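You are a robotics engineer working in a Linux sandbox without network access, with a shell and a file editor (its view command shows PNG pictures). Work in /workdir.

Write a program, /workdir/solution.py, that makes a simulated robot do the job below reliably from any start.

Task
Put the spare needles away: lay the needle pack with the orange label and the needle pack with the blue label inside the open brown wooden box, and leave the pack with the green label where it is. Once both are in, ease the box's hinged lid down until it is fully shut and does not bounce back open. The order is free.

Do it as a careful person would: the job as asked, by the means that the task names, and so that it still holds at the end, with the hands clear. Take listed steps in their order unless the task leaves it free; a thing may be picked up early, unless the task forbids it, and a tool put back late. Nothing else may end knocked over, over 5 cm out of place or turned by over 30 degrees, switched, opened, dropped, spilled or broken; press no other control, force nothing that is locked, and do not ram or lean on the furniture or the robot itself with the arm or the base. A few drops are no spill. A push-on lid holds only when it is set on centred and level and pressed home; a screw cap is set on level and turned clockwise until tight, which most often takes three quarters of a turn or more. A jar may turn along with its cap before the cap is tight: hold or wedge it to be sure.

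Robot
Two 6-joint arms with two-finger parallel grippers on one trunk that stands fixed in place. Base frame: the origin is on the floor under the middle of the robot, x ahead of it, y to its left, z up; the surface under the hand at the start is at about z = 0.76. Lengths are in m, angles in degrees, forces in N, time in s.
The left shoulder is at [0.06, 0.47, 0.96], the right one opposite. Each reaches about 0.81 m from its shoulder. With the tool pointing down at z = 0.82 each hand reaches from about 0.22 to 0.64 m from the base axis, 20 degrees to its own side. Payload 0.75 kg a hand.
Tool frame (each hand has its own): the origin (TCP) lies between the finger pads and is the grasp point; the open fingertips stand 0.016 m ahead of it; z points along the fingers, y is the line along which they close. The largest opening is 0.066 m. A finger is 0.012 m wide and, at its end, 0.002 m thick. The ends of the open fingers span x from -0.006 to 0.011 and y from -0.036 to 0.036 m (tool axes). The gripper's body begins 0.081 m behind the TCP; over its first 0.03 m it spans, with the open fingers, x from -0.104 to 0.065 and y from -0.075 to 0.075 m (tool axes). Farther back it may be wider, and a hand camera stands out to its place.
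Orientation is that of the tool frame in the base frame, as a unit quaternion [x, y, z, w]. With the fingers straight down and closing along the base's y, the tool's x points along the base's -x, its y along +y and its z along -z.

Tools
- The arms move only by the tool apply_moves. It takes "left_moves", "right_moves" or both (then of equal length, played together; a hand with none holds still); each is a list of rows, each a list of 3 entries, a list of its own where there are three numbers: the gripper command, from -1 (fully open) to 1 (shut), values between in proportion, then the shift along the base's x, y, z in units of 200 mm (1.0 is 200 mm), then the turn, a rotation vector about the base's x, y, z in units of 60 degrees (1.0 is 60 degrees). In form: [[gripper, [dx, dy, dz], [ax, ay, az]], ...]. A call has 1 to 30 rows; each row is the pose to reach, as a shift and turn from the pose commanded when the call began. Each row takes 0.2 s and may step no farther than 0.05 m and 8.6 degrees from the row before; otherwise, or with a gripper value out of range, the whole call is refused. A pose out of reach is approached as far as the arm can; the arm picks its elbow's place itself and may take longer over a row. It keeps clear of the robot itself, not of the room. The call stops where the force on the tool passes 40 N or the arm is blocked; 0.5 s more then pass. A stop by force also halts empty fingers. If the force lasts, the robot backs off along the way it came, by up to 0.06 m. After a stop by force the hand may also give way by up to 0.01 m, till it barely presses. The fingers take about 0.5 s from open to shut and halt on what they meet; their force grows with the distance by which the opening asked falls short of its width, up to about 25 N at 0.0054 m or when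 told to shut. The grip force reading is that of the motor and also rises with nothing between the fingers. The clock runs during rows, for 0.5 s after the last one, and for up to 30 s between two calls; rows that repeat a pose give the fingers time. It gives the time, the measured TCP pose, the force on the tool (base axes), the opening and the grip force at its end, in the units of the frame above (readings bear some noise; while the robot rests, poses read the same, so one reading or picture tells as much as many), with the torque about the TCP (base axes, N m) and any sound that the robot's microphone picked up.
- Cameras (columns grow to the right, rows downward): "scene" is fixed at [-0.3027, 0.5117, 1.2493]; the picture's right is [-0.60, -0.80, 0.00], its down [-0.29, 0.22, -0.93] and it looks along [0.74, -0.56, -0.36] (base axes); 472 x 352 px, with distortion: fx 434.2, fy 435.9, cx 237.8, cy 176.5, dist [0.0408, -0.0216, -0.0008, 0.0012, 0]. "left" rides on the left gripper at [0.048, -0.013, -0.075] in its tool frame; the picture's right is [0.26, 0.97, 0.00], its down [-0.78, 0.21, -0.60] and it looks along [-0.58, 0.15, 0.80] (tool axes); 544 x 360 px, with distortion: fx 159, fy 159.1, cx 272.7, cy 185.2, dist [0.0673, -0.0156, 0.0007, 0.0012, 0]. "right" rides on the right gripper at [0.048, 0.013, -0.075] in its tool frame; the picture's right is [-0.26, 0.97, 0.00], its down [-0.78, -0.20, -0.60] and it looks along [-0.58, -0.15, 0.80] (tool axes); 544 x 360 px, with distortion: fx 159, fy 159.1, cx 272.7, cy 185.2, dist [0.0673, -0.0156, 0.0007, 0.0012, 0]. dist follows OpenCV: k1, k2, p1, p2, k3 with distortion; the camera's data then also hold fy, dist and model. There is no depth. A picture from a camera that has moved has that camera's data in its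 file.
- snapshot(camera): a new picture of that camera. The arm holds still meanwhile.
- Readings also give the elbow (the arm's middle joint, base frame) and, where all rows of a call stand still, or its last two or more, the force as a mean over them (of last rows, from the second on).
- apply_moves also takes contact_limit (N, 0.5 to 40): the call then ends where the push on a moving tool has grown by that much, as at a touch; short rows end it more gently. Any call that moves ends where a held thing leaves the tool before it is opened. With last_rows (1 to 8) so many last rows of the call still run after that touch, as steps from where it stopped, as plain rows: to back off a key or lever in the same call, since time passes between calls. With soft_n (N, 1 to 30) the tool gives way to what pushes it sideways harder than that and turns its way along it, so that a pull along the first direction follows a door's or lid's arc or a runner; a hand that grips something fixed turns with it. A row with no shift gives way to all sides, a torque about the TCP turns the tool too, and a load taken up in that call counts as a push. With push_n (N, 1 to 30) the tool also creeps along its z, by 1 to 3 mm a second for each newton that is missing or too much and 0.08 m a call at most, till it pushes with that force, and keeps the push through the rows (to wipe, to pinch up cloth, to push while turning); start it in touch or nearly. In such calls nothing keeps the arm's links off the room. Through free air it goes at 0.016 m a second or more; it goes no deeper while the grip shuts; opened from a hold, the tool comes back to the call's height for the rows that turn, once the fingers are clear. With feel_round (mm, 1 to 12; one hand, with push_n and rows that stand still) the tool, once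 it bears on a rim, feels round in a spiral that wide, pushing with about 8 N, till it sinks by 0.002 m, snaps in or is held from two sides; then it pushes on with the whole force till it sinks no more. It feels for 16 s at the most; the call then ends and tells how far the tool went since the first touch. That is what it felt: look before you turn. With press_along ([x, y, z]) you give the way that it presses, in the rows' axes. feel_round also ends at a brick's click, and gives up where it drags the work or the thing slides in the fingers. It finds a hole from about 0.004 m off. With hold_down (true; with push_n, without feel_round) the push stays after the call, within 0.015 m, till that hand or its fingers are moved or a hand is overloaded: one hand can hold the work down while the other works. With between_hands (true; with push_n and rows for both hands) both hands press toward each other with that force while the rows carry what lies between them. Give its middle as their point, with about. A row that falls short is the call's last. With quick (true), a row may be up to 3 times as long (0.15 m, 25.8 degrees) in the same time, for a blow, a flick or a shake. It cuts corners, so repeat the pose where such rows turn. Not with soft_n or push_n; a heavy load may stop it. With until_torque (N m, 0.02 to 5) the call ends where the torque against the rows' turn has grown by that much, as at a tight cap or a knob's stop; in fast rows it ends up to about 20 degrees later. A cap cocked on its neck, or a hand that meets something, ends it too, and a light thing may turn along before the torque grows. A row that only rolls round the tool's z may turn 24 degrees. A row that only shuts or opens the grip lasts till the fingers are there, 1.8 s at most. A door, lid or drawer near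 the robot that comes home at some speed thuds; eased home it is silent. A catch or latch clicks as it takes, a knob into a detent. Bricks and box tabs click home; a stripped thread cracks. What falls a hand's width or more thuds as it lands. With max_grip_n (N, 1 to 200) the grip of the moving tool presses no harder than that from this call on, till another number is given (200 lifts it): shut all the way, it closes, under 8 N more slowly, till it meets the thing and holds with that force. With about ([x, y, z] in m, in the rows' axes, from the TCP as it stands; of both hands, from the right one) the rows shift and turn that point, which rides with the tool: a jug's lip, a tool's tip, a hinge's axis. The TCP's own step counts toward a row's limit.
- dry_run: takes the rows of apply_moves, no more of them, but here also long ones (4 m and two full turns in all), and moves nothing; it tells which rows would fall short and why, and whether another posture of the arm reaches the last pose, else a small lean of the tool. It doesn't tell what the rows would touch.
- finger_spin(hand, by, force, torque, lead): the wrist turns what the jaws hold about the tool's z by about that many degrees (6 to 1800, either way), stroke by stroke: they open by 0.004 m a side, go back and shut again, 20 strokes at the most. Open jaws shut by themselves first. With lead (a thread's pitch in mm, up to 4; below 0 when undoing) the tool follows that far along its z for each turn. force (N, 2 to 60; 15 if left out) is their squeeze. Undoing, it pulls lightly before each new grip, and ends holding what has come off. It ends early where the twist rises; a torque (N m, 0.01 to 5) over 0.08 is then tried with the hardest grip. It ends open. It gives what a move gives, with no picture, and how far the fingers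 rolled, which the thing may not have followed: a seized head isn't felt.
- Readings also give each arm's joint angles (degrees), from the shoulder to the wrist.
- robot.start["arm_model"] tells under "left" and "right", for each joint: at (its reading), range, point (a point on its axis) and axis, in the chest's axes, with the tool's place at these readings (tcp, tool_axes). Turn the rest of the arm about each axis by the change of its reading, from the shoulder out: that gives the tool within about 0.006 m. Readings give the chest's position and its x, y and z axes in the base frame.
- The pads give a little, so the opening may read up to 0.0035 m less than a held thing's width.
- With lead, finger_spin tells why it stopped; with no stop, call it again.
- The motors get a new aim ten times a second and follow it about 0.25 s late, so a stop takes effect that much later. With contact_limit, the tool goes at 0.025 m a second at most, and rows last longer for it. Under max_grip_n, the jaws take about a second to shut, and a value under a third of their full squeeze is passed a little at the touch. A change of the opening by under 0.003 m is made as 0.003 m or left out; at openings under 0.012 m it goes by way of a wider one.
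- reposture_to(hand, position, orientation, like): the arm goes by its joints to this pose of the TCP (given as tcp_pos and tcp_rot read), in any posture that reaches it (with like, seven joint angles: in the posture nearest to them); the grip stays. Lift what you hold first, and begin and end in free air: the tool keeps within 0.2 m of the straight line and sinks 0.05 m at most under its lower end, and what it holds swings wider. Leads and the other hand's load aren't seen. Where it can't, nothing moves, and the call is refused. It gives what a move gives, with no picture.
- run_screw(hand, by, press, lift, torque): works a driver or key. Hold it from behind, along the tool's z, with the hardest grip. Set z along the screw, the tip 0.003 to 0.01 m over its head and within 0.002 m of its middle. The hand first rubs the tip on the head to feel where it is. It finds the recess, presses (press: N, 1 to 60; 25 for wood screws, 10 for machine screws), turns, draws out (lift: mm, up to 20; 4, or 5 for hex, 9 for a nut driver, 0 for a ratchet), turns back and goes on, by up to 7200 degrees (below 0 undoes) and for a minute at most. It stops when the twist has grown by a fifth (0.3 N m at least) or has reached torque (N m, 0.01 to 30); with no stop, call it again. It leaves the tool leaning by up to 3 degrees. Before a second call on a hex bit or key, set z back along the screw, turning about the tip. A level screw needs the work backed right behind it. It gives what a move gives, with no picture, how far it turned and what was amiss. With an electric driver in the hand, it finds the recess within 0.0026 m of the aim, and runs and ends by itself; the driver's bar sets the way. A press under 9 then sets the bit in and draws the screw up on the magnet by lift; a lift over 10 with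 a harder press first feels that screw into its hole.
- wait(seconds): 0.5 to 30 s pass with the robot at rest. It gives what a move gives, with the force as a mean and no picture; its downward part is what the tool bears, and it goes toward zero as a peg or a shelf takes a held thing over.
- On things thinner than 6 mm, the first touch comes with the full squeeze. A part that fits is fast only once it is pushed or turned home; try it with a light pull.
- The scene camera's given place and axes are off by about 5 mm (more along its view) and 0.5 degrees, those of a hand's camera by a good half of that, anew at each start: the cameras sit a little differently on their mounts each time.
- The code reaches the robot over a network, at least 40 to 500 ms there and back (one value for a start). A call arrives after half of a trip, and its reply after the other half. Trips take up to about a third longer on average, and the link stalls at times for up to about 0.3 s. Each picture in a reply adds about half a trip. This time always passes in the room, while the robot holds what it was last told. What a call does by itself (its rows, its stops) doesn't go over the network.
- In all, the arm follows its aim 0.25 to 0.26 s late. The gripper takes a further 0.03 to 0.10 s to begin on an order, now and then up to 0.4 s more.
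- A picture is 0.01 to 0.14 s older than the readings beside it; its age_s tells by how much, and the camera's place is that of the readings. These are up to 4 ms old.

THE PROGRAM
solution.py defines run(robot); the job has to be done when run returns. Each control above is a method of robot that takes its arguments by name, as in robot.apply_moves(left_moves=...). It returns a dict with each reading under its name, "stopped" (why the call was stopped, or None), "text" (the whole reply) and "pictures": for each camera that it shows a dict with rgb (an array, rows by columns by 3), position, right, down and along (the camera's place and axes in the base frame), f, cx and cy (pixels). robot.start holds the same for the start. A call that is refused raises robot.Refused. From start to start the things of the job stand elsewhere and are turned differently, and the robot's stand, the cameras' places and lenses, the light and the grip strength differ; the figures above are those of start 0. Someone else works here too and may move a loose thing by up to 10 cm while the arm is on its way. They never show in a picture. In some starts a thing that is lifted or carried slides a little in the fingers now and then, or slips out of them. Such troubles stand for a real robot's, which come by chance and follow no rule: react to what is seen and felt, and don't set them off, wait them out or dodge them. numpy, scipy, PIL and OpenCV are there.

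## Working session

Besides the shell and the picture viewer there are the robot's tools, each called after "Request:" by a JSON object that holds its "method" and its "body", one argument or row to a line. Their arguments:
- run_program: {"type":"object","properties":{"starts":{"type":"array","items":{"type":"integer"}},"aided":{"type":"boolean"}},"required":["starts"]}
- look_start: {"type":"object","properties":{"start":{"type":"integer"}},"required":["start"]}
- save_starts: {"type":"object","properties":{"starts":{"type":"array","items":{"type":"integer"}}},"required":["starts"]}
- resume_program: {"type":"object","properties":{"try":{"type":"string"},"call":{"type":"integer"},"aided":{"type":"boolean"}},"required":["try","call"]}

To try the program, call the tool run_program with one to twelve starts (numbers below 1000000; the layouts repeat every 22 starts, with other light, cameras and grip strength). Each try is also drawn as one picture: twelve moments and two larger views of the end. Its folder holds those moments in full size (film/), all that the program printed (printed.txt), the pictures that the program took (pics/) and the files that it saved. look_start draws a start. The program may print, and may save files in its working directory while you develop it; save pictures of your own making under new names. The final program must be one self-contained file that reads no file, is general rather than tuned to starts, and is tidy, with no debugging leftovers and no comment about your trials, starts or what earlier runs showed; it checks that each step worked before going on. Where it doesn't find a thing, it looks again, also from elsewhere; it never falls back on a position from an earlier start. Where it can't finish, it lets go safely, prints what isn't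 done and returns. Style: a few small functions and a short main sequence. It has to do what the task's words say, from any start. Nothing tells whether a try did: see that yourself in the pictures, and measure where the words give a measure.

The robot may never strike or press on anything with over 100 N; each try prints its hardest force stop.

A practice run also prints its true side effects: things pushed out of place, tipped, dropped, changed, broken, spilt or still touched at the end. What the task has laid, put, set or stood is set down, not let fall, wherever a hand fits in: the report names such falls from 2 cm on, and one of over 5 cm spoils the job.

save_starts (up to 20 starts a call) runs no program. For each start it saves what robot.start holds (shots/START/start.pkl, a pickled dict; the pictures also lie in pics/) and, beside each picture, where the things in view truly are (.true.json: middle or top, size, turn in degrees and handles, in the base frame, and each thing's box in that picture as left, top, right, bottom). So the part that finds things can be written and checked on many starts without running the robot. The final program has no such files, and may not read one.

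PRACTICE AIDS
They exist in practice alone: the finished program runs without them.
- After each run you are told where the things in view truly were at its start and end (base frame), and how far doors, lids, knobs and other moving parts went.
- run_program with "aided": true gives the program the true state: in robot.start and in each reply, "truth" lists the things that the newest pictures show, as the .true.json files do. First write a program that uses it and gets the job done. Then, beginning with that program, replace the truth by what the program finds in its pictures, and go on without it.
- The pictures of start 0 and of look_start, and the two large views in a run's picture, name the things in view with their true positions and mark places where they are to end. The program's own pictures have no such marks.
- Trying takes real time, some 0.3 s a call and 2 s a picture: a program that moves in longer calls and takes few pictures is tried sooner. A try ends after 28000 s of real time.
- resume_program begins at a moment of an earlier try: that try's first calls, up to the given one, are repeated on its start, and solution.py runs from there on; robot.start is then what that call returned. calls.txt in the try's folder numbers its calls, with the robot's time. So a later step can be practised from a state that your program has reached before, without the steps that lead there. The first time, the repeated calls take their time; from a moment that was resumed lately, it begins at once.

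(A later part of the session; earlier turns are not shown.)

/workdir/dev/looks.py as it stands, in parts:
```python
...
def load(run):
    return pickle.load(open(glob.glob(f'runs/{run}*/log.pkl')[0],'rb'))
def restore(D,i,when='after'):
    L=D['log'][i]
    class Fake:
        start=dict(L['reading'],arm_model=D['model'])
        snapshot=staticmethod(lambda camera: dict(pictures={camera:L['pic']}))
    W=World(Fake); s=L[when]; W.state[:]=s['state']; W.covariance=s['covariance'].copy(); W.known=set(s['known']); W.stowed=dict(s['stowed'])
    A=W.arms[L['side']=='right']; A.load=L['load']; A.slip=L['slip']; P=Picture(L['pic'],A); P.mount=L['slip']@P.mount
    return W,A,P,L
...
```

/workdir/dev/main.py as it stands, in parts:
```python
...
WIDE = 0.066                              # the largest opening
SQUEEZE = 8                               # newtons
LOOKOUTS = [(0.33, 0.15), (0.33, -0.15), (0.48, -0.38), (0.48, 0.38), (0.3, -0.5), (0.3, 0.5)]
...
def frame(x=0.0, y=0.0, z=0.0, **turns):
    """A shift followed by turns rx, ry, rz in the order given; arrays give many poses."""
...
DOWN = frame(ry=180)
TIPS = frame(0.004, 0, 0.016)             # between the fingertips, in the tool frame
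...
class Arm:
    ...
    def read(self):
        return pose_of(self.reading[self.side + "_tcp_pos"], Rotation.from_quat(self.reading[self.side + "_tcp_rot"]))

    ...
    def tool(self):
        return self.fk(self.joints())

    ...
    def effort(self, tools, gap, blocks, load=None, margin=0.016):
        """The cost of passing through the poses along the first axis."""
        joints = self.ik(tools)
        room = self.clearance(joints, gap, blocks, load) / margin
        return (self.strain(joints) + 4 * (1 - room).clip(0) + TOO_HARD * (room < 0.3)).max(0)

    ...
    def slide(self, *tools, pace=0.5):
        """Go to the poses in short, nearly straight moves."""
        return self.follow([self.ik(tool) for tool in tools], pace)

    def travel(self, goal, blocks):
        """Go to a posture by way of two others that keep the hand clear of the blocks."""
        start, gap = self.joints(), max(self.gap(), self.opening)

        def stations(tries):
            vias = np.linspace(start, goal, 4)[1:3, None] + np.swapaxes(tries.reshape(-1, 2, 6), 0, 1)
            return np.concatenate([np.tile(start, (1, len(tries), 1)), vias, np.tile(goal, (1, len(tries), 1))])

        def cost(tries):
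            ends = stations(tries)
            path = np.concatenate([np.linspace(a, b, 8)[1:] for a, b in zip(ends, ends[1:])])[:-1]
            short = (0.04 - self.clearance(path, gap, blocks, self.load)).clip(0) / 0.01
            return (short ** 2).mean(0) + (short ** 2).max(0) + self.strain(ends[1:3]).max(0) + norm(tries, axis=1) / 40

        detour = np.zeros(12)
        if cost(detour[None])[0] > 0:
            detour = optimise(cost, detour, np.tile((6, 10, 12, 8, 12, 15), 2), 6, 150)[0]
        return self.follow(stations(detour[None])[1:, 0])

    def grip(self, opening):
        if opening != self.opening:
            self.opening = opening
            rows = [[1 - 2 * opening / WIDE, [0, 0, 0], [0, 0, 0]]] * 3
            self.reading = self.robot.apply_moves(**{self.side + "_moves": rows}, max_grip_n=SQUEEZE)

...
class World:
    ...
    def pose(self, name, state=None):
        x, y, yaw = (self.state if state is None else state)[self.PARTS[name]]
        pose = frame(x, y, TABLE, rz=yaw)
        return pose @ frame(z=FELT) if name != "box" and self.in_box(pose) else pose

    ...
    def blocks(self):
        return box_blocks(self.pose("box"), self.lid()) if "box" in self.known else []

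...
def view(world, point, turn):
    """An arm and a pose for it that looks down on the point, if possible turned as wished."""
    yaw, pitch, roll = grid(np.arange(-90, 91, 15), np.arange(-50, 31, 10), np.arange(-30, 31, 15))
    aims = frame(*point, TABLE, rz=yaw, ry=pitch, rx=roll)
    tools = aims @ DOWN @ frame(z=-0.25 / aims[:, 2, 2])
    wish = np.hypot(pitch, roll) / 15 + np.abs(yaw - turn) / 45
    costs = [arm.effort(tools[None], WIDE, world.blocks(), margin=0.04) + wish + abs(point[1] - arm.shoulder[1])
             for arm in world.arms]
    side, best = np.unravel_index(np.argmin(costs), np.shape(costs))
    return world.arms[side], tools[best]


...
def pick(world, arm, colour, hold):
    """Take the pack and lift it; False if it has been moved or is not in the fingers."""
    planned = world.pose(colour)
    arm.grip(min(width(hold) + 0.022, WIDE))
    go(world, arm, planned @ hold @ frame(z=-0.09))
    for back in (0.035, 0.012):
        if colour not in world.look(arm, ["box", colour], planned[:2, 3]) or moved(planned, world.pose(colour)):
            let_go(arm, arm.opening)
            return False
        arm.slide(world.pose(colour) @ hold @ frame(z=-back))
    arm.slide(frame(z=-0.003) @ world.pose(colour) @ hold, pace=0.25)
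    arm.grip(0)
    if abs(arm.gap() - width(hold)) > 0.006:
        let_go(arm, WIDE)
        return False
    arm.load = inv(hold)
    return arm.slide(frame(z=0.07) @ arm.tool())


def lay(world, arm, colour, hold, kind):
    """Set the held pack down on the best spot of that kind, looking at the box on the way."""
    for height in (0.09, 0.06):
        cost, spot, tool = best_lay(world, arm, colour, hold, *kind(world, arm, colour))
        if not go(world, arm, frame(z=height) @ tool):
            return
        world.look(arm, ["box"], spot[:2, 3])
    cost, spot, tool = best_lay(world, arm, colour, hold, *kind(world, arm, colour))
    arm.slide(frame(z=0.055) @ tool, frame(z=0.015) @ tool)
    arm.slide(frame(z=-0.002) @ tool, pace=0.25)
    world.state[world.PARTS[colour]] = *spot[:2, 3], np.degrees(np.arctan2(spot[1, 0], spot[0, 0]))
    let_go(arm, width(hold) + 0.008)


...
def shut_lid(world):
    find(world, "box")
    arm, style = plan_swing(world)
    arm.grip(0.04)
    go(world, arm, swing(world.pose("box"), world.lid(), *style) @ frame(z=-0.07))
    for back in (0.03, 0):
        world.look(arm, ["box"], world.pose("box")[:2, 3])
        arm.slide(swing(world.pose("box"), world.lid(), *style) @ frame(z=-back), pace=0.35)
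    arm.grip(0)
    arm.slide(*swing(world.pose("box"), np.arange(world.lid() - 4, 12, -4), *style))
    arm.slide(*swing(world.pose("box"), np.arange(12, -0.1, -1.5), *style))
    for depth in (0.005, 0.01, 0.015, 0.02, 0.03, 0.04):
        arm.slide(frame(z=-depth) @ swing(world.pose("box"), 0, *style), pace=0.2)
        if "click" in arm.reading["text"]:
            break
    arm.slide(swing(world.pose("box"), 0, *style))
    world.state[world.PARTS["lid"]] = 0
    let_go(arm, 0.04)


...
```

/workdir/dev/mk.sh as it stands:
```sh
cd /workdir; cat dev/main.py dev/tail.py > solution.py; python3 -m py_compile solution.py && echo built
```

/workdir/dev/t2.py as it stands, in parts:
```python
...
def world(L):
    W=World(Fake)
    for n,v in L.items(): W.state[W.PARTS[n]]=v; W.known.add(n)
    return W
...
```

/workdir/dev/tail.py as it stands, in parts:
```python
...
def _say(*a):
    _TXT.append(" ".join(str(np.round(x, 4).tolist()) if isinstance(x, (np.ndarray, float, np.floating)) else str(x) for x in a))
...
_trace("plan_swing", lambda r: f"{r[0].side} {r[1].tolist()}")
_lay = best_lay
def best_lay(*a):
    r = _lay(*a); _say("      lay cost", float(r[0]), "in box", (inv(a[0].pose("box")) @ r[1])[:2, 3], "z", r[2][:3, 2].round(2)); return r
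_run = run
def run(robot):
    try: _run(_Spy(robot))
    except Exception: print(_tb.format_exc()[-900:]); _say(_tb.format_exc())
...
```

View /workdir/dev/a.png

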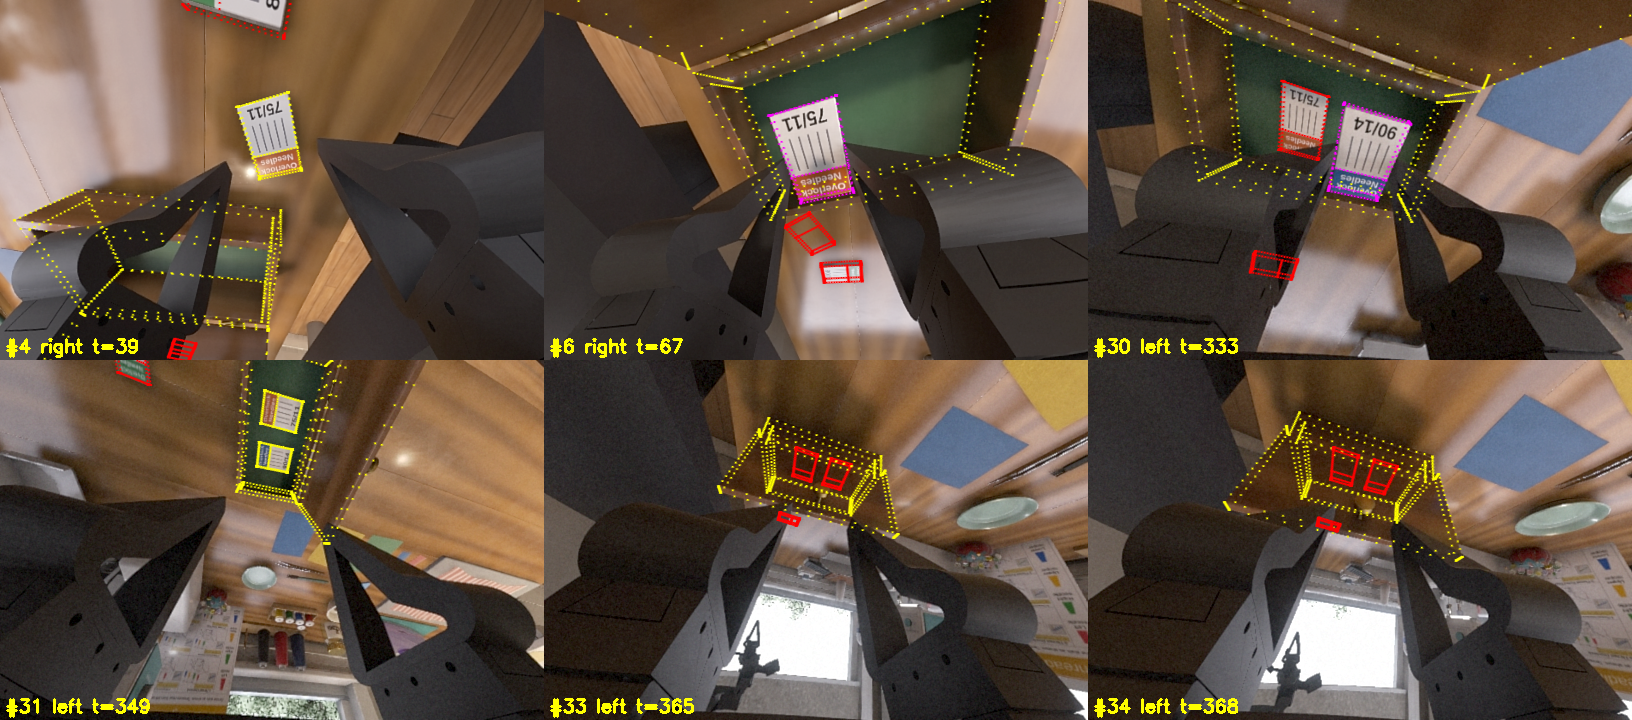

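```bash
cd /workdir; python3 - <<'EOF'
s=open('dev/main.py').read()
s=s.replace('''    arm.slide(frame(z=-0.003) @ world.pose(colour) @ hold, pace=0.25)
    arm.grip(0)
''','''    arm.touch(world.pose(colour) @ hold)
    arm.grip(0)
''')
s=s.replace('''    arm.slide(frame(z=-0.002) @ tool, pace=0.25)
    world.state''','''    arm.touch(tool)
    world.state''')
s=s.replace('''    def travel(self, goal, blocks):''','''    def touch(self, tool):
        """Go down on what lies under that pose, then take the weight off it again."""
        aim = frame(z=-0.004) @ tool
        self.slide(aim, pace=0.25)
        return self.slide(frame(z=max(self.tool()[2, 3] - aim[2, 3], 0)) @ self.tool())

    def travel(self, goal, blocks):''')
s=s.replace('''    tools = aims @ DOWN @ frame(z=-0.25 / aims[:, 2, 2])
    wish = np.hypot(pitch, roll) / 15 + np.abs(yaw - turn) / 45
    costs = [arm.effort(tools[None], WIDE, world.blocks(), margin=0.04) + wish + abs(point[1] - arm.shoulder[1])
             for arm in world.arms]
''','''    tools = aims @ DOWN @ frame(0.035, 0, -0.25 / aims[:, 2, 2])
    wish = np.hypot(pitch, roll) / 15 + np.abs(yaw - turn) / 45
    costs = [arm.effort(tools[None], WIDE, world.blocks(), margin=0.04) + wish + norm(point - arm.tool()[:2, 3])
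             for arm in world.arms]
''')
s=s.replace('''if "click" in arm.reading["text"]:''','''if "click" in arm.reading.get("heard", ""):''')
s=s.replace("SQUEEZE = 8  ","SQUEEZE = 12 ")
open('dev/main.py','w').write(s)
t=open('dev/tail.py').read()
t=t.replace('''_lay = best_lay
def best_lay(*a):
    r = _lay(*a); _say("      lay cost", float(r[0]), "in box", (inv(a[0].pose("box")) @ r[1])[:2, 3], "z", r[2][:3, 2].round(2)); return r
''','''_lay = best_lay
def best_lay(*a):
    r = _lay(*a)
    if a[1].load is not None: _say("      lay cost", float(r[0]), "in box", (inv(a[0].pose("box")) @ r[1])[:2, 3], "z", r[2][:3, 2].round(2))
    return r
''')
open('dev/tail.py','w').write(t)
EOF
bash dev/mk.sh
cat > dev/brief.py <<'EOF'
# one line per run: the main events
import sys, glob, re
for pat in sys.argv[1:]:
  for f in sorted(glob.glob(f'runs/{pat}*/log.txt'),key=lambda f:int(re.search(r'start(\d+)',f)[1])):
    out=[]
    for l in open(f):
        l=l.rstrip()
        if l.startswith('> stow'): out.append('\n   '+l[7:].upper())
        elif l.startswith('> shut'): out.append('\n   LID')
        elif l.startswith('> find'): out.append('f')
        elif l.startswith('  LOOK'):
            m=re.match(r'  LOOK#(\d+) (\w).*seen=\[(.*?)\]',l); out.append(f"{m[1]}{m[2]}:"+''.join({'box':'X','blue':'b','orange':'o','green':'g'}[n] for n in re.findall(r'\w+',m[3])))
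        elif l.startswith('< plan_carry'): out.append('['+l.split()[2][0]+(' cross' if 'w=0.05' in l else '')+(' RELAY' if 'relay' in l else '')+']')
        elif l.startswith('< plan_swing'): out.append(l[13:].replace(', ',','))
        elif l.startswith('< pick'): out.append('got' if 'True' in l else 'MISS')
        elif 'TEXT' in l: out.append('<'+l.split('TEXT ')[1][:110]+'>')
        elif l.startswith('Traceback'): out.append('CRASH')
        elif l.startswith('!'): out.append(l)
    print(f.split('/')[1],' '.join(out),open(f.replace('log.txt','printed.txt')).read().strip()[-300:])
EOF
```

```text
built
```

Request:
{"method": "run_program", "body": {
  "starts": [0,2,3,5],
  "aided": true
}}

```text
start 0: the program ran to its end; ended at 324 s after 135 calls; force stops 0; side effects: needle box was pushed out of place; picture: runs/010_start0/film.png
truly, at the start (base frame, m): needle pack middle [0.317, -0.122, 0.763], turned -21.0 degrees; needle box top [0.38, 0.077, 0.766], turned 165.0 degrees; needle pack middle [0.355, 0.206, 0.763], turned 127.0 degrees; needle box lid middle [0.361, 0.009, 0.864], turned to 100.0 degrees (shut 0.0, open 100.0); needle box middle [0.38, 0.077, 0.782], turned 165.0 degrees; needle pack middle [0.385, -0.252, 0.763], turned -90.0 degrees; fabric offcut middle [0.595, 0.322, 0.761], its own corners [[0.547, 0.332, 0.761], [0.551, 0.308, 0.761], [0.643, 0.313, 0.761], [0.638, 0.338, 0.761]], 100% lying open; fabric offcut middle [0.594, 0.361, 0.761], its own corners [[0.55, 0.383, 0.761], [0.548, 0.359, 0.761], [0.638, 0.341, 0.761], [0.64, 0.365, 0.761]], 100% lying open; jersey swatch middle [0.59, 0.244, 0.76], its own corners [[0.525, 0.285, 0.76], [0.529, 0.2, 0.76], [0.654, 0.204, 0.76], [0.65,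 0.288, 0.76]], 100% lying open; woven swatch middle [0.59, 0.019, 0.761], its own corners [[0.524, 0.059, 0.761], [0.53, -0.026, 0.761], [0.655, -0.02, 0.761], [0.649, 0.064, 0.761]], 100% lying open; woven swatch middle [0.595, 0.134, 0.761], its own corners [[0.536, 0.183, 0.761], [0.529, 0.099, 0.761], [0.653, 0.085, 0.761], [0.66, 0.169, 0.761]], 100% lying open; tailors chalk middle [0.702, 0.296, 0.763], turned -60.0 degrees; tailors chalk middle [0.703, 0.235, 0.763], turned -90.0 degrees; needle air button middle [0.746, -0.24, 0.983], slid to -0.0 (shut 0.0, open 0.003); striped fabric middle [0.667, 0.586, 0.773], its own corners [[0.543, 0.731, 0.773], [0.546, 0.457, 0.775], [0.774, 0.45, 0.773], [0.77, 0.723, 0.773]], 100% lying open; tweezers middle [0.688, 0.08, 0.764], turned -90.0 degrees
truly, at the end (base frame, m): needle pack middle [0.357, 0.145, 0.769], turned -16.0 degrees; needle box top [0.386, 0.137, 0.766], turned 164.0 degrees; needle pack middle [0.415, 0.13, 0.769], turned 164.0 degrees; needle box lid middle [0.388, 0.141, 0.81], turned to -0.0 degrees (shut 0.0, open 100.0); needle pack middle [0.385, -0.252, 0.763], turned -90.0 degrees; fabric offcut middle [0.594, 0.361, 0.761], its own corners [[0.55, 0.383, 0.761], [0.548, 0.359, 0.761], [0.638, 0.341, 0.761], [0.64, 0.365, 0.761]], 100% lying open; needle box middle [0.386, 0.137, 0.782], turned 164.0 degrees; fabric offcut middle [0.595, 0.322, 0.761], its own corners [[0.547, 0.332, 0.761], [0.551, 0.308, 0.761], [0.643, 0.313, 0.761], [0.638, 0.338, 0.761]], 100% lying open; yellow tension dial middle [0.741, -0.425, 1.026], turned to -0.0 degrees (shut -60.0, open 60.0); pedal middle [0.592, -0.6, 0.797], turned to -0.0 degrees (shut 0.0, open 12.0); green tension dial middle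 [0.741, -0.398, 1.026], turned to -0.0 degrees (shut -60.0, open 60.0); blue tension dial middle [0.741, -0.451, 1.026], turned to -0.0 degrees (shut -60.0, open 60.0); red tension dial middle [0.741, -0.372, 1.026], turned to -0.0 degrees (shut -60.0, open 60.0); jersey swatch middle [0.59, 0.244, 0.76], its own corners [[0.525, 0.285, 0.76], [0.529, 0.2, 0.76], [0.654, 0.204, 0.76], [0.65, 0.288, 0.76]], 100% lying open; foot control middle [0.592, -0.6, 0.769], turned -90.0 degrees; front cover middle [0.667, -0.43, 0.786], turned to 90.0 degrees (shut 0.0, open 90.0)
truly, parts that move: needle box lid turns from 0 (shut) to 100 (open) degrees: 100 at the start, -0 to 100 on the way, -0 at the end; needle air button slides from 0 (shut) to 3 (open) mm: -0 at the start, -0 to -0 on the way, -0 at the end; pedal turns from 0 (shut) to 12 (open) degrees: -0 at the start, -0 to -0 on the way, -0 at the end; yellow tension dial turns from -60 (shut) to 60 (open) degrees: -0 at the start, -0 to -0 on the way, -0 at the end; blue tension dial turns from -60 (shut) to 60 (open) degrees: -0 at the start, -0 to -0 on the way, -0 at the end; green tension dial turns from -60 (shut) to 60 (open) degrees: -0 at the start, -0 to -0 on the way, -0 at the end; red tension dial turns from -60 (shut) to 60 (open) degrees: -0 at the start, -0 to -0 on the way, -0 at the end; tweezer leg turns from 0 (shut) to 5 (open) degrees: -0 at the start, -0 to -0 on the way, -0 at the end

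start 2: the program ran to its end; ended at 212 s after 76 calls; force stops 0; side effects: needle pack was dropped, not set down; needle pack was let fall 8 cm into its place; picture: runs/010_start2/film.png
truly, at the start (base frame, m): needle pack middle [0.377, -0.021, 0.763], turned 137.0 degrees; needle box top [0.306, 0.13, 0.766], turned 83.0 degrees; needle pack middle [0.445, 0.27, 0.763], turned 75.0 degrees; needle box lid middle [0.236, 0.138, 0.864], turned to 100.0 degrees (shut 0.0, open 100.0); needle box middle [0.306, 0.13, 0.782], turned 83.0 degrees; needle pack middle [0.335, -0.167, 0.763], turned -90.0 degrees; jersey swatch middle [0.54, 0.394, 0.76], its own corners [[0.475, 0.435, 0.76], [0.479, 0.35, 0.76], [0.604, 0.353, 0.76], [0.6, 0.438, 0.76]], 100% lying open; fabric offcut middle [0.545, 0.472, 0.761], its own corners [[0.497, 0.482, 0.761], [0.501, 0.458, 0.761], [0.593, 0.463, 0.761], [0.588, 0.488, 0.761]], 100% lying open; fabric offcut middle [0.544, 0.511, 0.761], its own corners [[0.5, 0.533, 0.761], [0.498, 0.508, 0.761], [0.589, 0.49, 0.761], [0.59, 0.515, 0.761]], 100% lying open; woven swatch middle [0.545, 0.284, 0.761], its own corners [[0.486, 0.333, 0.761], [0.479, 0.249, 0.761], [0.603, 0.235, 0.761], [0.61, 0.319, 0.761]], 100% lying open; tailors chalk middle [0.653, 0.385, 0.763], turned -90.0 degrees; tailors chalk middle [0.653, 0.446, 0.763], turned -60.0 degrees; woven swatch middle [0.54, 0.169, 0.761], its own corners [[0.474, 0.209, 0.761], [0.48, 0.124, 0.761], [0.605, 0.13, 0.761], [0.599, 0.214, 0.761]], 100% lying open; tweezer leg middle [0.632, 0.238, 0.764], turned to -0.0 degrees (shut 0.0, open 5.0); needle air button middle [0.696, -0.09, 0.983], slid to -0.0 (shut 0.0, open 0.003); lint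 brush middle [0.671, 0.268, 0.765], turned -85.0 degrees
truly, at the end (base frame, m): needle pack middle [0.295, 0.129, 0.769], turned 74.0 degrees; needle box top [0.306, 0.13, 0.766], turned 83.0 degrees; needle pack middle [0.445, 0.27, 0.763], turned 75.0 degrees; needle box lid middle [0.236, 0.138, 0.864], turned to 100.0 degrees (shut 0.0, open 100.0); pedal middle [0.542, -0.45, 0.797], turned to -0.0 degrees (shut 0.0, open 12.0); foot control middle [0.542, -0.45, 0.769], turned -90.0 degrees; jersey swatch middle [0.54, 0.394, 0.76], its own corners [[0.475, 0.435, 0.76], [0.479, 0.35, 0.76], [0.604, 0.353, 0.76], [0.6, 0.438, 0.76]], 100% lying open; fabric offcut middle [0.545, 0.472, 0.761], its own corners [[0.497, 0.482, 0.761], [0.501, 0.458, 0.761], [0.593, 0.463, 0.761], [0.588, 0.488, 0.761]], 100% lying open; fabric offcut middle [0.544, 0.511, 0.761], its own corners [[0.5, 0.533, 0.761], [0.498, 0.508, 0.761], [0.589, 0.49, 0.761], [0.59, 0.515, 0.761]], 100% lying open; blue tension dial middle [0.69, -0.301, 1.026], turned to -0.0 degrees (shut -60.0, open 60.0); serger plug middle [0.535, -0.635, 0.801], turned -90.0 degrees; needle pack middle [0.335, -0.167, 0.763], turned -90.0 degrees; woven swatch middle [0.545, 0.284, 0.761], its own corners [[0.486, 0.333, 0.761], [0.479, 0.249, 0.761], [0.603, 0.235, 0.761], [0.61, 0.319, 0.761]], 100% lying open; yellow tension dial middle [0.691, -0.275, 1.026], turned to -0.0 degrees (shut -60.0, open 60.0); green tension dial middle [0.691, -0.249, 1.026], turned to -0.0 degrees (shut -60.0, open 60.0); needle box middle [0.306, 0.13, 0.782], turned 83.0 degrees
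truly, parts that move: needle box lid turns from 0 (shut) to 100 (open) degrees: 100 at the start, 100 to 100 on the way, 100 at the end; tweezer leg turns from 0 (shut) to 5 (open) degrees: -0 at the start, -0 to -0 on the way, -0 at the end; needle air button slides from 0 (shut) to 3 (open) mm: -0 at the start, -0 to -0 on the way, -0 at the end; pedal turns from 0 (shut) to 12 (open) degrees: -0 at the start, -0 to -0 on the way, -0 at the end; front cover turns from 0 (shut) to 90 (open) degrees: 90 at the start, 90 to 90 on the way, 90 at the end; looper air button slides from 0 (shut) to 2 (open) mm: -0 at the start, -0 to -0 on the way, -0 at the end; needle bar slides from 0 (shut) to 25 (open) mm: 0 at the start, 0 to 0 on the way, 0 at the end; presser foot slides from -1 (shut) to 5 (open) mm: -0 at the start, -0 to -0 on the way, -0 at the end
Not done: orange could not be found

start 3: the program ran to its end; ended at 184 s after 74 calls; force stops 0; side effects: needle box was pushed out of place; picture: runs/010_start3/film.png
truly, at the start (base frame, m): needle pack middle [0.363, -0.139, 0.763], turned 113.0 degrees; needle box top [0.432, 0.055, 0.766], turned 0.0 degrees; needle pack middle [0.308, 0.371, 0.763], turned -169.0 degrees; needle box lid middle [0.432, 0.126, 0.864], turned to 100.0 degrees (shut 0.0, open 100.0); needle pack middle [0.317, -0.2, 0.763], turned -90.0 degrees; needle box middle [0.432, 0.055, 0.782], turned 0.0 degrees; woven swatch middle [0.59, 0.219, 0.761], its own corners [[0.524, 0.259, 0.761], [0.53, 0.174, 0.761], [0.655, 0.18, 0.761], [0.649, 0.264, 0.761]], 100% lying open; woven swatch middle [0.595, 0.334, 0.761], its own corners [[0.536, 0.383, 0.761], [0.529, 0.299, 0.761], [0.653, 0.285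, 0.761], [0.66, 0.369, 0.761]], 100% lying open
truly, at the end (base frame, m): needle box top [0.418, 0.006, 0.766], turned 0.0 degrees; needle box lid middle [0.418, 0.002, 0.81], turned to -0.0 degrees (shut 0.0, open 100.0); needle pack middle [0.317, -0.2, 0.763], turned -90.0 degrees; pedal middle [0.592, -0.4, 0.797], turned to -0.0 degrees (shut 0.0, open 12.0); foot control middle [0.592, -0.4, 0.769], turned -90.0 degrees; serger plug middle [0.585, -0.585, 0.801], turned -90.0 degrees
truly, parts that move: needle box lid turns from 0 (shut) to 100 (open) degrees: 100 at the start, -0 to 100 on the way, -0 at the end; pedal turns from 0 (shut) to 12 (open) degrees: -0 at the start, -0 to -0 on the way, -0 at the end; blue tension dial turns from -60 (shut) to 60 (open) degrees: -0 at the start, -0 to -0 on the way, -0 at the end; needle air button slides from 0 (shut) to 3 (open) mm: -0 at the start, -0 to -0 on the way, -0 at the end; needle bar slides from 0 (shut) to 25 (open) mm: 0 at the start, 0 to 0 on the way, 0 at the end; red tension dial turns from -60 (shut) to 60 (open) degrees: -0 at the start, -0 to -0 on the way, -0 at the end; green tension dial turns from -60 (shut) to 60 (open) degrees: -0 at the start, -0 to -0 on the way, -0 at the end; front cover turns from 0 (shut) to 90 (open) degrees: 90 at the start, 90 to 90 on the way, 90 at the end

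start 5: the program ran to its end; ended at 266 s after 113 calls; force stops 0; side effects: needle pack on the floor; needle pack was dropped, not set down; needle pack was let fall 80 cm into its place; picture: runs/010_start5/film.png
truly, at the start (base frame, m): needle pack middle [0.444, -0.566, 0.763], turned -102.0 degrees; needle pack middle [0.675, -0.22, 0.763], turned -6.0 degrees; needle box lid middle [0.599, -0.458, 0.864], turned to 100.0 degrees (shut 0.0, open 100.0); needle pack middle [0.39, -0.649, 0.763], turned -135.0 degrees
truly, at the end (base frame, m): needle pack middle [0.63, -0.382, 0.769], turned -52.0 degrees; needle pack middle [0.297, -0.005, 0.003], turned -76.0 degrees; needle box lid middle [0.599, -0.458, 0.864], turned to 100.0 degrees (shut 0.0, open 100.0); needle pack middle [0.39, -0.649, 0.763], turned -135.0 degrees; needle box middle [0.656, -0.415, 0.782], turned 128.0 degrees
truly, parts that move: needle box lid turns from 0 (shut) to 100 (open) degrees: 100 at the start, 100 to 100 on the way, 100 at the end; tweezer leg turns from 0 (shut) to 5 (open) degrees: -0 at the start, -0 to -0 on the way, -0 at the end; needle air button slides from 0 (shut) to 3 (open) mm: -0 at the start, -0 to -0 on the way, -0 at the end; red tension dial turns from -60 (shut) to 60 (open) degrees: -0 at the start, -0 to -0 on the way, -0 at the end; front cover turns from 0 (shut) to 90 (open) degrees: 90 at the start, 90 to 90 on the way, 90 at the end; needle bar slides from 0 (shut) to 25 (open) mm: 0 at the start, 0 to 0 on the way, 0 at the end; presser foot slides from -1 (shut) to 5 (open) mm: -0 at the start, -0 to -0 on the way, -0 at the end; pedal turns from 0 (shut) to 12 (open) degrees: -0 at the start, -0 to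 -0 on the way, -0 at the end
Not done: blue could not be found
```

```bash
cd /workdir; python3 dev/brief.py 010
```

```text
010_start0 f 0l:bX f 1l:bXgo 
   ORANGE f 2r:bXgo [r RELAY] 3r:o 4r:o got 5r: 6r: f 7r:bXo [l] 8l:Xo 9l:Xo got <heard: thud | stopped in row 15 (left hand): the held thing left the tool; the commanded pose is now the measu> f 10r:bXo [r RELAY] 11r:o 12r:o got 13r: 14r: f 15r:bXo [l] 16l:Xo 17l:o got 18l:X 19l:X f 20l:bXgo 
   BLUE f 21l:bXo [l] 22l:bX 23l:bX got 24l:X 25l:X f 26l:bXgo 
   LID f 27l:bXgo right [0,0,30,40] 28r:X 29r:X <stopped in row 19 (right hand): the held thing left the tool; the commanded pose is now the measured one> <heard: click> 
010_start2 f 0l:bXo f 1l:bX 
   ORANGE f 2l:Xgo [l] 3l:Xo 4l:o got <stopped in row 13 (left hand): the held thing left the tool; the commanded pose is now the measured one> f 5r:Xg 6r:bX 7r:Xg 8l:bXg 9r:Xg 10r: 11l:b 12r:g 13l:X 14l:bX 15r:Xg 16r:g 17l:b 18r: 19l:b 20l:bX 21r:g 22r: 23l:X 24r: 25l:b Not done: orange could not be found
010_start3 f 0l:bXo f 1l:bXo 
   ORANGE f 2r:Xgo [r] 3r:Xo 4r:Xo got 5r:X 6r:X f 7l:bXo 
   BLUE f 8l:bX [l] 9l:bX 10l:bX got 11l:X 12l:X f 13l:bXo 
   LID f 14l:bXo left [0,0,30,10] 15l:X 16l:X <stopped in row 21 (left hand): the held thing left the tool; the commanded pose is now the measured one> <heard: click> 
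010_start5 f 0l: 1r:b 2r:Xgo f 3r:bX 
   ORANGE f 4r:Xgo [r] 5r:Xo 6r:o got 7r:X 8r:X f 9r:bXo 
   BLUE f 10r:bXo [r cross RELAY] 11r:bX 12r:bX got 13r: 14r: <heard: thud> f 15r: 16r:X 17l:X 18l: 19r:X 20r:Xgo 21l: 22r:X 23l: 24l: 25r:Xo 26r:X 27l: 28r:Xg 29l: 30l:X 31r:X 32r:X 33l: 34r:Xg 35l: Not done: blue could not be found
```

```bash
cd /workdir; sed -n '/> pick/,/> find/p' runs/010_start2/log.txt | cut -c1-230; echo; sed -n '/> pick left orange/,/> find/p' runs/010_start0/log.txt | head -22 | cut -c1-230; echo; sed -n '/plan_swing right/,$p' runs/010_start0/log.txt | cut -c1-200;  sed -n '/plan_swing left/,$p' runs/010_start3/log.txt | cut -c1-200; OMP_NUM_THREADS=1 python3 dev/looks.py 010_start2 4 5 6 @010_start0 9 10 11 raw
```

```text
> pick left orange
    t=23.6 apply_moves l n=3 pos [0.2996, -0.0219, 0.9999] F [-7.5, 20.6, -6.6] gap 0.0581 0.0 
    t=27.6 apply_moves l n=13 pos [0.3945, -0.0016, 0.8614] F [-17.9, 22.1, 0.2] gap 0.0581 0.1 
  LOOK#3 left box:0.47 box:0.45 box:0.47 orange:0.85 seen=['box', 'orange'] box=[0.308, 0.131, 82.839] orange=[0.377, -0.021, 136.347] lid=99.9 off=[-0.1, 0.8, -1.5, 0.1, 1.1, -0.7] cpu=0.9
    t=30.6 apply_moves l n=6 pos [0.3842, -0.0116, 0.8097] F [4.3, -4.9, 5.6] gap 0.0581 0.0 
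  LOOK#4 left box:0.41 orange:0.86 seen=['orange'] orange=[0.376, -0.022, 136.609] lid=99.9 off=[-0.1, 0.7, -1.4, 0.1, 1.2, -0.7] cpu=0.4
    t=32.5 apply_moves l n=3 pos [0.3817, -0.0127, 0.7841] F [-6.3, 8.2, 3.0] gap 0.0581 0.1 
    t=33.9 apply_moves l n=4 pos [0.3829, -0.0165, 0.7763] F [-9.3, 14.5, 9.1] gap 0.0589 2.1 
    t=35.0 apply_moves l n=2 pos [0.3831, -0.018, 0.7803] F [1.6, -3.5, -2.3] gap 0.0581 0.0 
    t=37.2 apply_moves l n=3 pos [0.3832, -0.0187, 0.7808] F [-2.5, 4.1, -0.5] gap 0.0353 11.4 
    t=39.3 apply_moves l n=7 pos [0.3816, -0.0162, 0.8392] F [0.5, -1.2, -7.9] gap 0.0353 11.0 
< pick True
> lay left orange
      lay cost 1.0 in box [0.03, 0.0] z [-0.17, 0.02, -0.98]
    t=44.2 apply_moves l n=14 pos [0.3279, 0.1473, 0.8772] F [-3.7, 4.2, -0.2] gap 0.0008 0.0 {'stopped': 'stopped in row 13 (left hand): the held thing left the tool; the commanded pose is now the measured one', 'stopped in row 1
      TEXT stopped in row 13 (left hand): the held thing left the tool; the commanded pose is now the measured one
> find orange

> pick left orange
    t=78.8 apply_moves l n=3 pos [0.3355, 0.4232, 1.0495] F [3.6, -1.3, 2.3] gap 0.058 0.0 
    t=83.2 apply_moves r n=19 pos [0.3179, -0.416, 1.0542] F [13.2, 4.2, 5.5] gap 0.0659 0.0 
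    t=90.6 apply_moves l n=30 pos [0.2975, -0.055, 0.9495] F [-11.1, 24.6, -4.9] gap 0.058 0.0 
    t=92.3 apply_moves l n=5 pos [0.2682, -0.063, 0.8603] F [-9.8, 26.1, -0.2] gap 0.058 0.1 
  LOOK#8 left box:0.67 orange:1.02 seen=['box', 'orange'] box=[0.378, 0.08, -554.967] orange=[0.261, -0.054, -2.029] lid=100.3 off=[0.1, 0.4, -1.0, 0.0, 2.8, 1.5] cpu=0.4
    t=94.7 apply_moves l n=6 pos [0.2616, -0.0652, 0.8089] F [3.0, -6.2, 5.0] gap 0.058 0.0 
  LOOK#9 left box:0.46 orange:0.98 seen=['box', 'orange'] box=[0.378, 0.08, -554.969] orange=[0.262, -0.055, 357.637] lid=100.3 off=[0.1, 0.4, -0.9, 0.2, 2.8, 1.3] cpu=0.4
    t=96.5 apply_moves l n=3 pos [0.2612, -0.0656, 0.7853] F [-0.4, 2.1, 4.7] gap 0.058 0.1 
    t=97.9 apply_moves l n=4 pos [0.2619, -0.0665, 0.7764] F [5.7, -15.9, 14.2] gap 0.0574 0.1 
    t=98.9 apply_moves l n=2 pos [0.2613, -0.0657, 0.7767] F [5.7, -13.3, -4.4] gap 0.058 0.1 
    t=101.4 apply_moves l n=3 pos [0.2613, -0.0644, 0.7768] F [8.2, -22.2, 0.2] gap 0.0353 11.6 
    t=103.4 apply_moves l n=7 pos [0.2612, -0.0633, 0.8367] F [-1.1, 3.7, -8.4] gap 0.0353 12.1 
< pick True
> lay left orange
      lay cost 1.6667 in box [0.03, 0.0] z [-0.04, -0.17, -0.98]
    t=108.2 apply_moves l n=30 pos [0.2969, -0.0923, 1.1566] F [-1.5, 3.4, -0.8] gap 0.0116 0.1 {'stopped': 'stopped in row 15 (left hand): the held thing left the tool; the commanded pose is now the measured one', 'heard': 'thud'
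      TEXT heard: thud | stopped in row 15 (left hand): the held thing left the tool; the commanded pose is now the measured one
> find orange
> pick left orange
    t=172.5 apply_moves l n=3 pos [0.3284, 0.4226, 1.0619] F [2.7, -1.2, 1.7] gap 0.0577 0.1 
    t=176.9 apply_moves r n=19 pos [0.3189, -0.421, 1.0468] F [12.9, 2.6, 6.3] gap 0.0659 0.1 

< plan_swing right [0, 0, 30, 40]
    t=286.6 apply_moves r n=3 pos [0.3165, -0.4223, 1.0485] F [2.5, 0.5, -0.9] gap 0.0393 0.0 
    t=290.9 apply_moves l n=18 pos [0.3343, 0.4225, 1.0534] F [13.7, -4.6, 6.9] gap 0.0659 0.0 
    t=295.5 apply_moves r n=20 pos [0.3529, -0.0629, 0.9633] F [-9.4, -12.8, -1.5] gap 0.0393 0.1 
  LOOK#28 right box:0.66 seen=['box'] box=[0.383, 0.081, -554.088] lid=99.7 off=[1.8, 0.7, -2.5, -5.1, 2.1, 2.0] cpu=0.1
    t=297.8 apply_moves r n=7 pos [0.3601, -0.0318, 0.9331] F [-10.8, -13.3, -0.5] gap 0.0393 0.1 
  LOOK#29 right box:0.73 seen=['box'] box=[0.384, 0.082, -554.027] lid=99.7 off=[1.7, 0.5, -2.2, -4.9, 1.9, 1.9] cpu=0.1
    t=299.8 apply_moves r n=5 pos [0.3651, -0.0168, 0.9072] F [-9.5, -13.0, 1.1] gap 0.0393 0.0 
    t=302.4 apply_moves r n=3 pos [0.3658, -0.0148, 0.9078] F [-1.9, -4.2, 3.9] gap 0.0126 12.3 
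    t=307.2 apply_moves r n=22 pos [0.3967, 0.095, 0.8728] F [-2.2, -3.0, -0.3] gap 0.0001 0.1 {'stopped': 'stopped in row 19 (right hand): the held thing left the tool; the commanded pose is now the 
      TEXT stopped in row 19 (right hand): the held thing left the tool; the commanded pose is now the measured one
    t=310.2 apply_moves r n=12 pos [0.4064, 0.1143, 0.8407] F [-2.5, -4.4, 3.6] gap 0.0001 0.0 
    t=311.7 apply_moves r n=4 pos [0.407, 0.1169, 0.8375] F [-13.9, -21.3, 8.0] gap 0.0001 0.1 
    t=313.1 apply_moves r n=4 pos [0.4074, 0.1178, 0.8357] F [-11.1, -16.8, 13.7] gap 0.0001 0.1 {'heard': 'click'}
      TEXT heard: click
    t=314.2 apply_moves r n=2 pos [0.406, 0.1168, 0.8359] F [-6.7, -10.2, 10.0] gap 0.0 0.1 
> let_go right
    t=315.6 apply_moves r n=3 pos [0.4105, 0.1139, 0.8356] F [-4.6, -9.4, 11.3] gap 0.0398 0.0 
    t=317.4 apply_moves r n=6 pos [0.395, 0.111, 0.8696] F [-2.4, -3.6, -8.7] gap 0.04 0.1 
    t=323.9 apply_moves r n=29 pos [0.3285, -0.4153, 1.0585] F [12.8, 3.0, 4.0] gap 0.04 0.1 
< plan_swing left [0, 0, 30, 10]
    t=148.9 apply_moves l n=3 pos [0.3543, 0.0577, 1.0025] F [-0.8, 0.4, -6.0] gap 0.0389 0.1 
    t=155.0 apply_moves l n=24 pos [0.4326, 0.1875, 0.9678] F [15.2, -8.7, -0.2] gap 0.0389 0.0 
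  LOOK#15 left box:0.50 seen=['box'] box=[0.434, 0.052, 359.369] lid=100.2 off=[-0.1, -0.8, 0.4, -0.2, -1.6, -1.8] cpu=0.1
    t=157.3 apply_moves l n=7 pos [0.4331, 0.1646, 0.9343] F [-0.4, 1.5, 4.9] gap 0.0389 0.0 
  LOOK#16 left box:0.54 seen=['box'] box=[0.435, 0.052, 359.362] lid=100.2 off=[0.1, -0.7, 0.4, -0.6, -1.4, -1.6] cpu=0.1
    t=159.2 apply_moves l n=5 pos [0.4327, 0.1481, 0.9059] F [2.2, -0.2, 5.8] gap 0.0389 0.0 
    t=161.8 apply_moves l n=3 pos [0.4321, 0.1477, 0.9043] F [-0.5, 0.2, 3.4] gap 0.0132 12.7 
    t=167.1 apply_moves l n=23 pos [0.435, 0.0214, 0.8597] F [-3.9, 4.6, -1.2] gap 0.0 5.7 {'stopped': 'stopped in row 21 (left hand): the held thing left the tool; the commanded pose is now the measu
      TEXT stopped in row 21 (left hand): the held thing left the tool; the commanded pose is now the measured one
    t=169.7 apply_moves l n=10 pos [0.4325, 0.0086, 0.8373] F [-15.8, 21.0, 0.0] gap 0.0 5.4 
    t=171.1 apply_moves l n=4 pos [0.4338, 0.0063, 0.8306] F [-17.3, 19.9, 6.2] gap 0.0 6.1 
    t=172.5 apply_moves l n=4 pos [0.434, 0.0065, 0.8296] F [9.4, -9.1, 20.8] gap 0.0 6.2 
    t=174.1 apply_moves l n=5 pos [0.434, 0.0067, 0.8283] F [11.5, -11.3, 28.1] gap 0.0 5.8 {'heard': 'click'}
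      TEXT heard: click
    t=175.1 apply_moves l n=2 pos [0.434, 0.0064, 0.8284] F [-8.0, 12.2, 14.2] gap 0.0 5.7 
> let_go left
    t=176.6 apply_moves l n=3 pos [0.4376, 0.0093, 0.8285] F [16.1, -13.9, 19.9] gap 0.0391 0.0 
    t=178.5 apply_moves l n=6 pos [0.424, 0.0161, 0.861] F [5.1, -4.9, -8.2] gap 0.0401 0.1 
    t=183.9 apply_moves l n=24 pos [0.3264, 0.425, 1.0622] F [12.2, -2.2, 3.6] gap 0.0401 0.1 
```

View /workdir/dev/a.png

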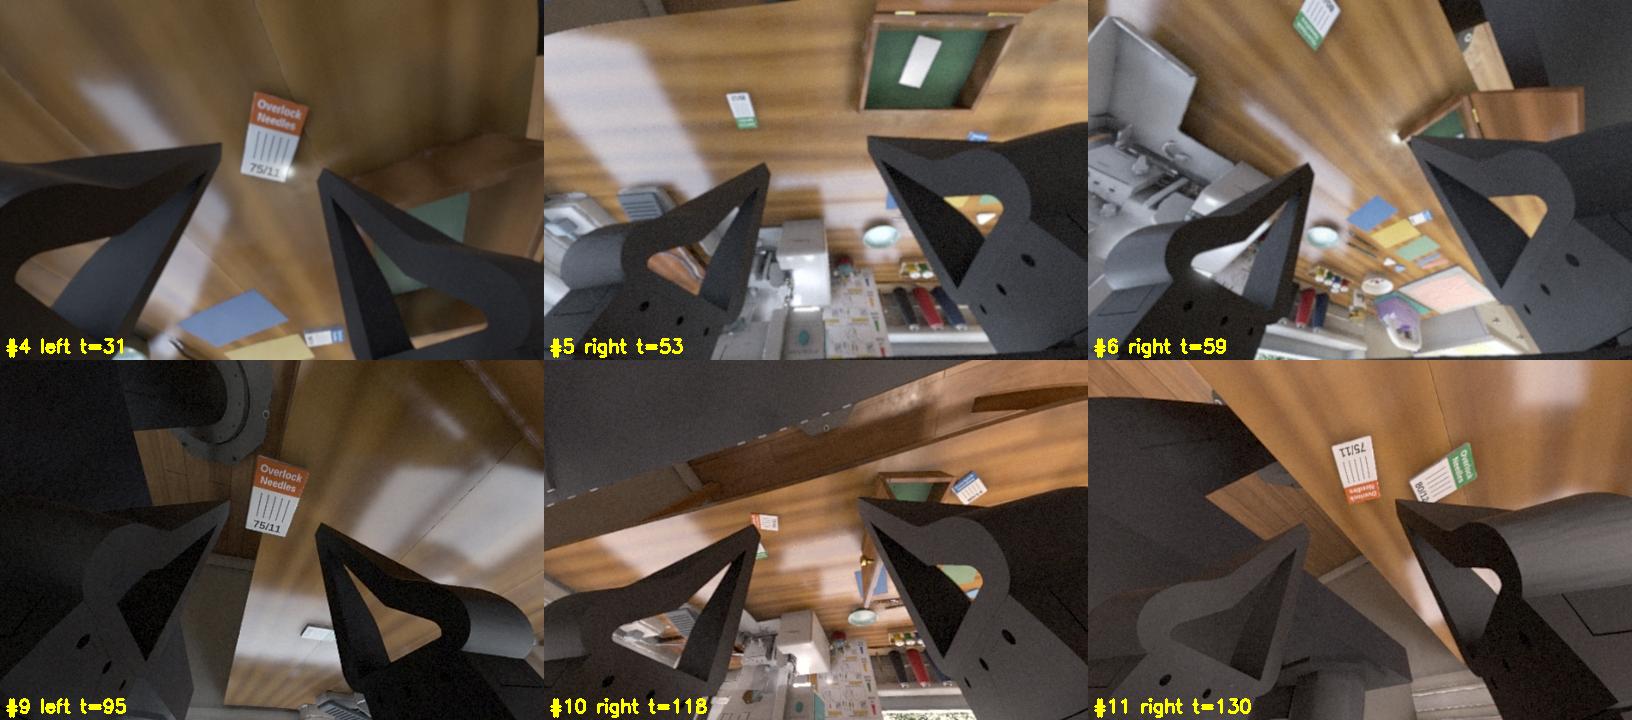

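```bash
cd /workdir; cat > dev/t3.py <<'EOF'
import glob,re,sys,numpy as np
from looks import *
np.set_printoptions(precision=1,suppress=True,linewidth=200)
for run in sorted(glob.glob('runs/010*'))+['runs/009_start1']:
    D=pickle.load(open(run+'/log.pkl','rb')); lines=[l for l in open(run+'/log.txt') if 'TEXT' not in l]
    n=0
    for k,l in enumerate(lines):
        if l.startswith('> pick'):
            idx=[j for j in range(k,min(k+14,len(lines))) if 'LOOK' in lines[j]][:2]; j=idx[-1]; i=int(re.search(r'#(\d+)',lines[j])[1])
            W,A,P,L=restore(D,i); d=(A.tool()@TIPS-A.read()@TIPS)[:3,3]*1000
            rows=[re.search(r'pos \[.*?, .*?, (.*?)\] F \[.*?, .*?, (.*?)\] gap (\S+)',x) for x in lines[j+1:j+5]]
            n+=1
            if n<5: print(run[5:],A.side[0],'lean %.0f'%np.degrees(np.arccos(-A.tool()[2,2])),'est-read',d,'slip',A.slip[:3,3]*1000,' | '.join(' '.join(r.groups()) for r in rows if r))
EOF
OMP_NUM_THREADS=1 python3 dev/t3.py
```

```text
010_start0 r lean 0 est-read [ 7.4  3.  -0.8] slip [-1.7  5.3 -0.2] 0.7904 4.4 0.0581 | 0.7777 16.7 0.0582 | 0.778 -4.6 0.0581 | 0.7781 0.6 0.0353
010_start0 l lean 0 est-read [-0.4  7.1  1.1] slip [ 0.8 -0.1  1. ] 0.7853 4.7 0.058 | 0.7764 14.2 0.0574 | 0.7767 -4.4 0.058 | 0.7768 0.2 0.0353
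010_start0 r lean 0 est-read [ 8.1 11.8  2. ] slip [-2.9  4.   2.9] 0.7862 4.2 0.0582 | 0.7775 23.2 0.0584 | 0.7777 -7.7 0.0582 | 0.7781 0.2 0.0353
010_start0 l lean 0 est-read [-1.2  6.3  0.9] slip [0.7 0.2 1.1] 0.7869 5.0 0.0577 | 0.7767 7.1 0.0575 | 0.7766 -3.1 0.058 | 0.7767 0.0 0.0353
010_start2 l lean 10 est-read [-0.3 -1.   0.1] slip [-1.9  1.1 11.4] 0.7841 3.0 0.0581 | 0.7763 9.1 0.0589 | 0.7803 -2.3 0.0581 | 0.7808 -0.5 0.0353
010_start3 r lean 11 est-read [ 0.8 -7.5 -0.3] slip [-1.8 -1.5  2.1] 0.789 5.8 0.0583 | 0.7777 14.9 0.0574 | 0.778 -2.5 0.0581 | 0.7782 1.0 0.0353
010_start3 l lean 0 est-read [ 4.7 -5.2  0.5] slip [-3.1  3.8  2.7] 0.7887 6.9 0.0581 | 0.7764 29.0 0.0569 | 0.7769 -8.0 0.0581 | 0.7772 -0.4 0.0353
010_start5 r lean 1 est-read [-9.5 -8.7  0.8] slip [-2.3 -0.6  0.6] 0.7877 6.4 0.0578 | 0.7755 18.8 0.0578 | 0.7761 -3.7 0.0578 | 0.7761 1.1 0.0353
010_start5 r lean 30 est-read [  3.4 -12.8   0.4] slip [-2.1 -0.6  0.6] 0.782 5.7 0.066 | 0.7761 11.0 0.066 | 0.7771 -3.4 0.066 | 0.7771 -0.1 0.0552
009_start1 r lean 10 est-read [ -1.4 -13.1  -0.2] slip [-1.  -0.6 -0.4] 0.7864 4.7 0.0571 | 0.7769 14.3 0.0558 | 0.7769 11.4 0.0355 | 0.8398 -9.4 0.0355
009_start1 l lean 0 est-read [-2.7 -5.8 -0.5] slip [ 0.8 -1.2 -1.8] 0.7898 7.4 0.0573 | 0.777 19.4 0.0578 | 0.777 21.4 0.0549
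009_start1 l lean 0 est-read [-0.3 -7.3  0.5] slip [ 0.9 -1.2 -1.3] 0.7884 5.7 0.057 | 0.7769 21.2 0.0566 | 0.7768 14.5 0.0458
009_start1 l lean 1 est-read [ 0.9 -5.5 -0.9] slip [ 0.9 -1.2 -1.5] 0.789 5.7 0.0598 | 0.777 17.6 0.0586 | 0.777 18.1 0.0573
```

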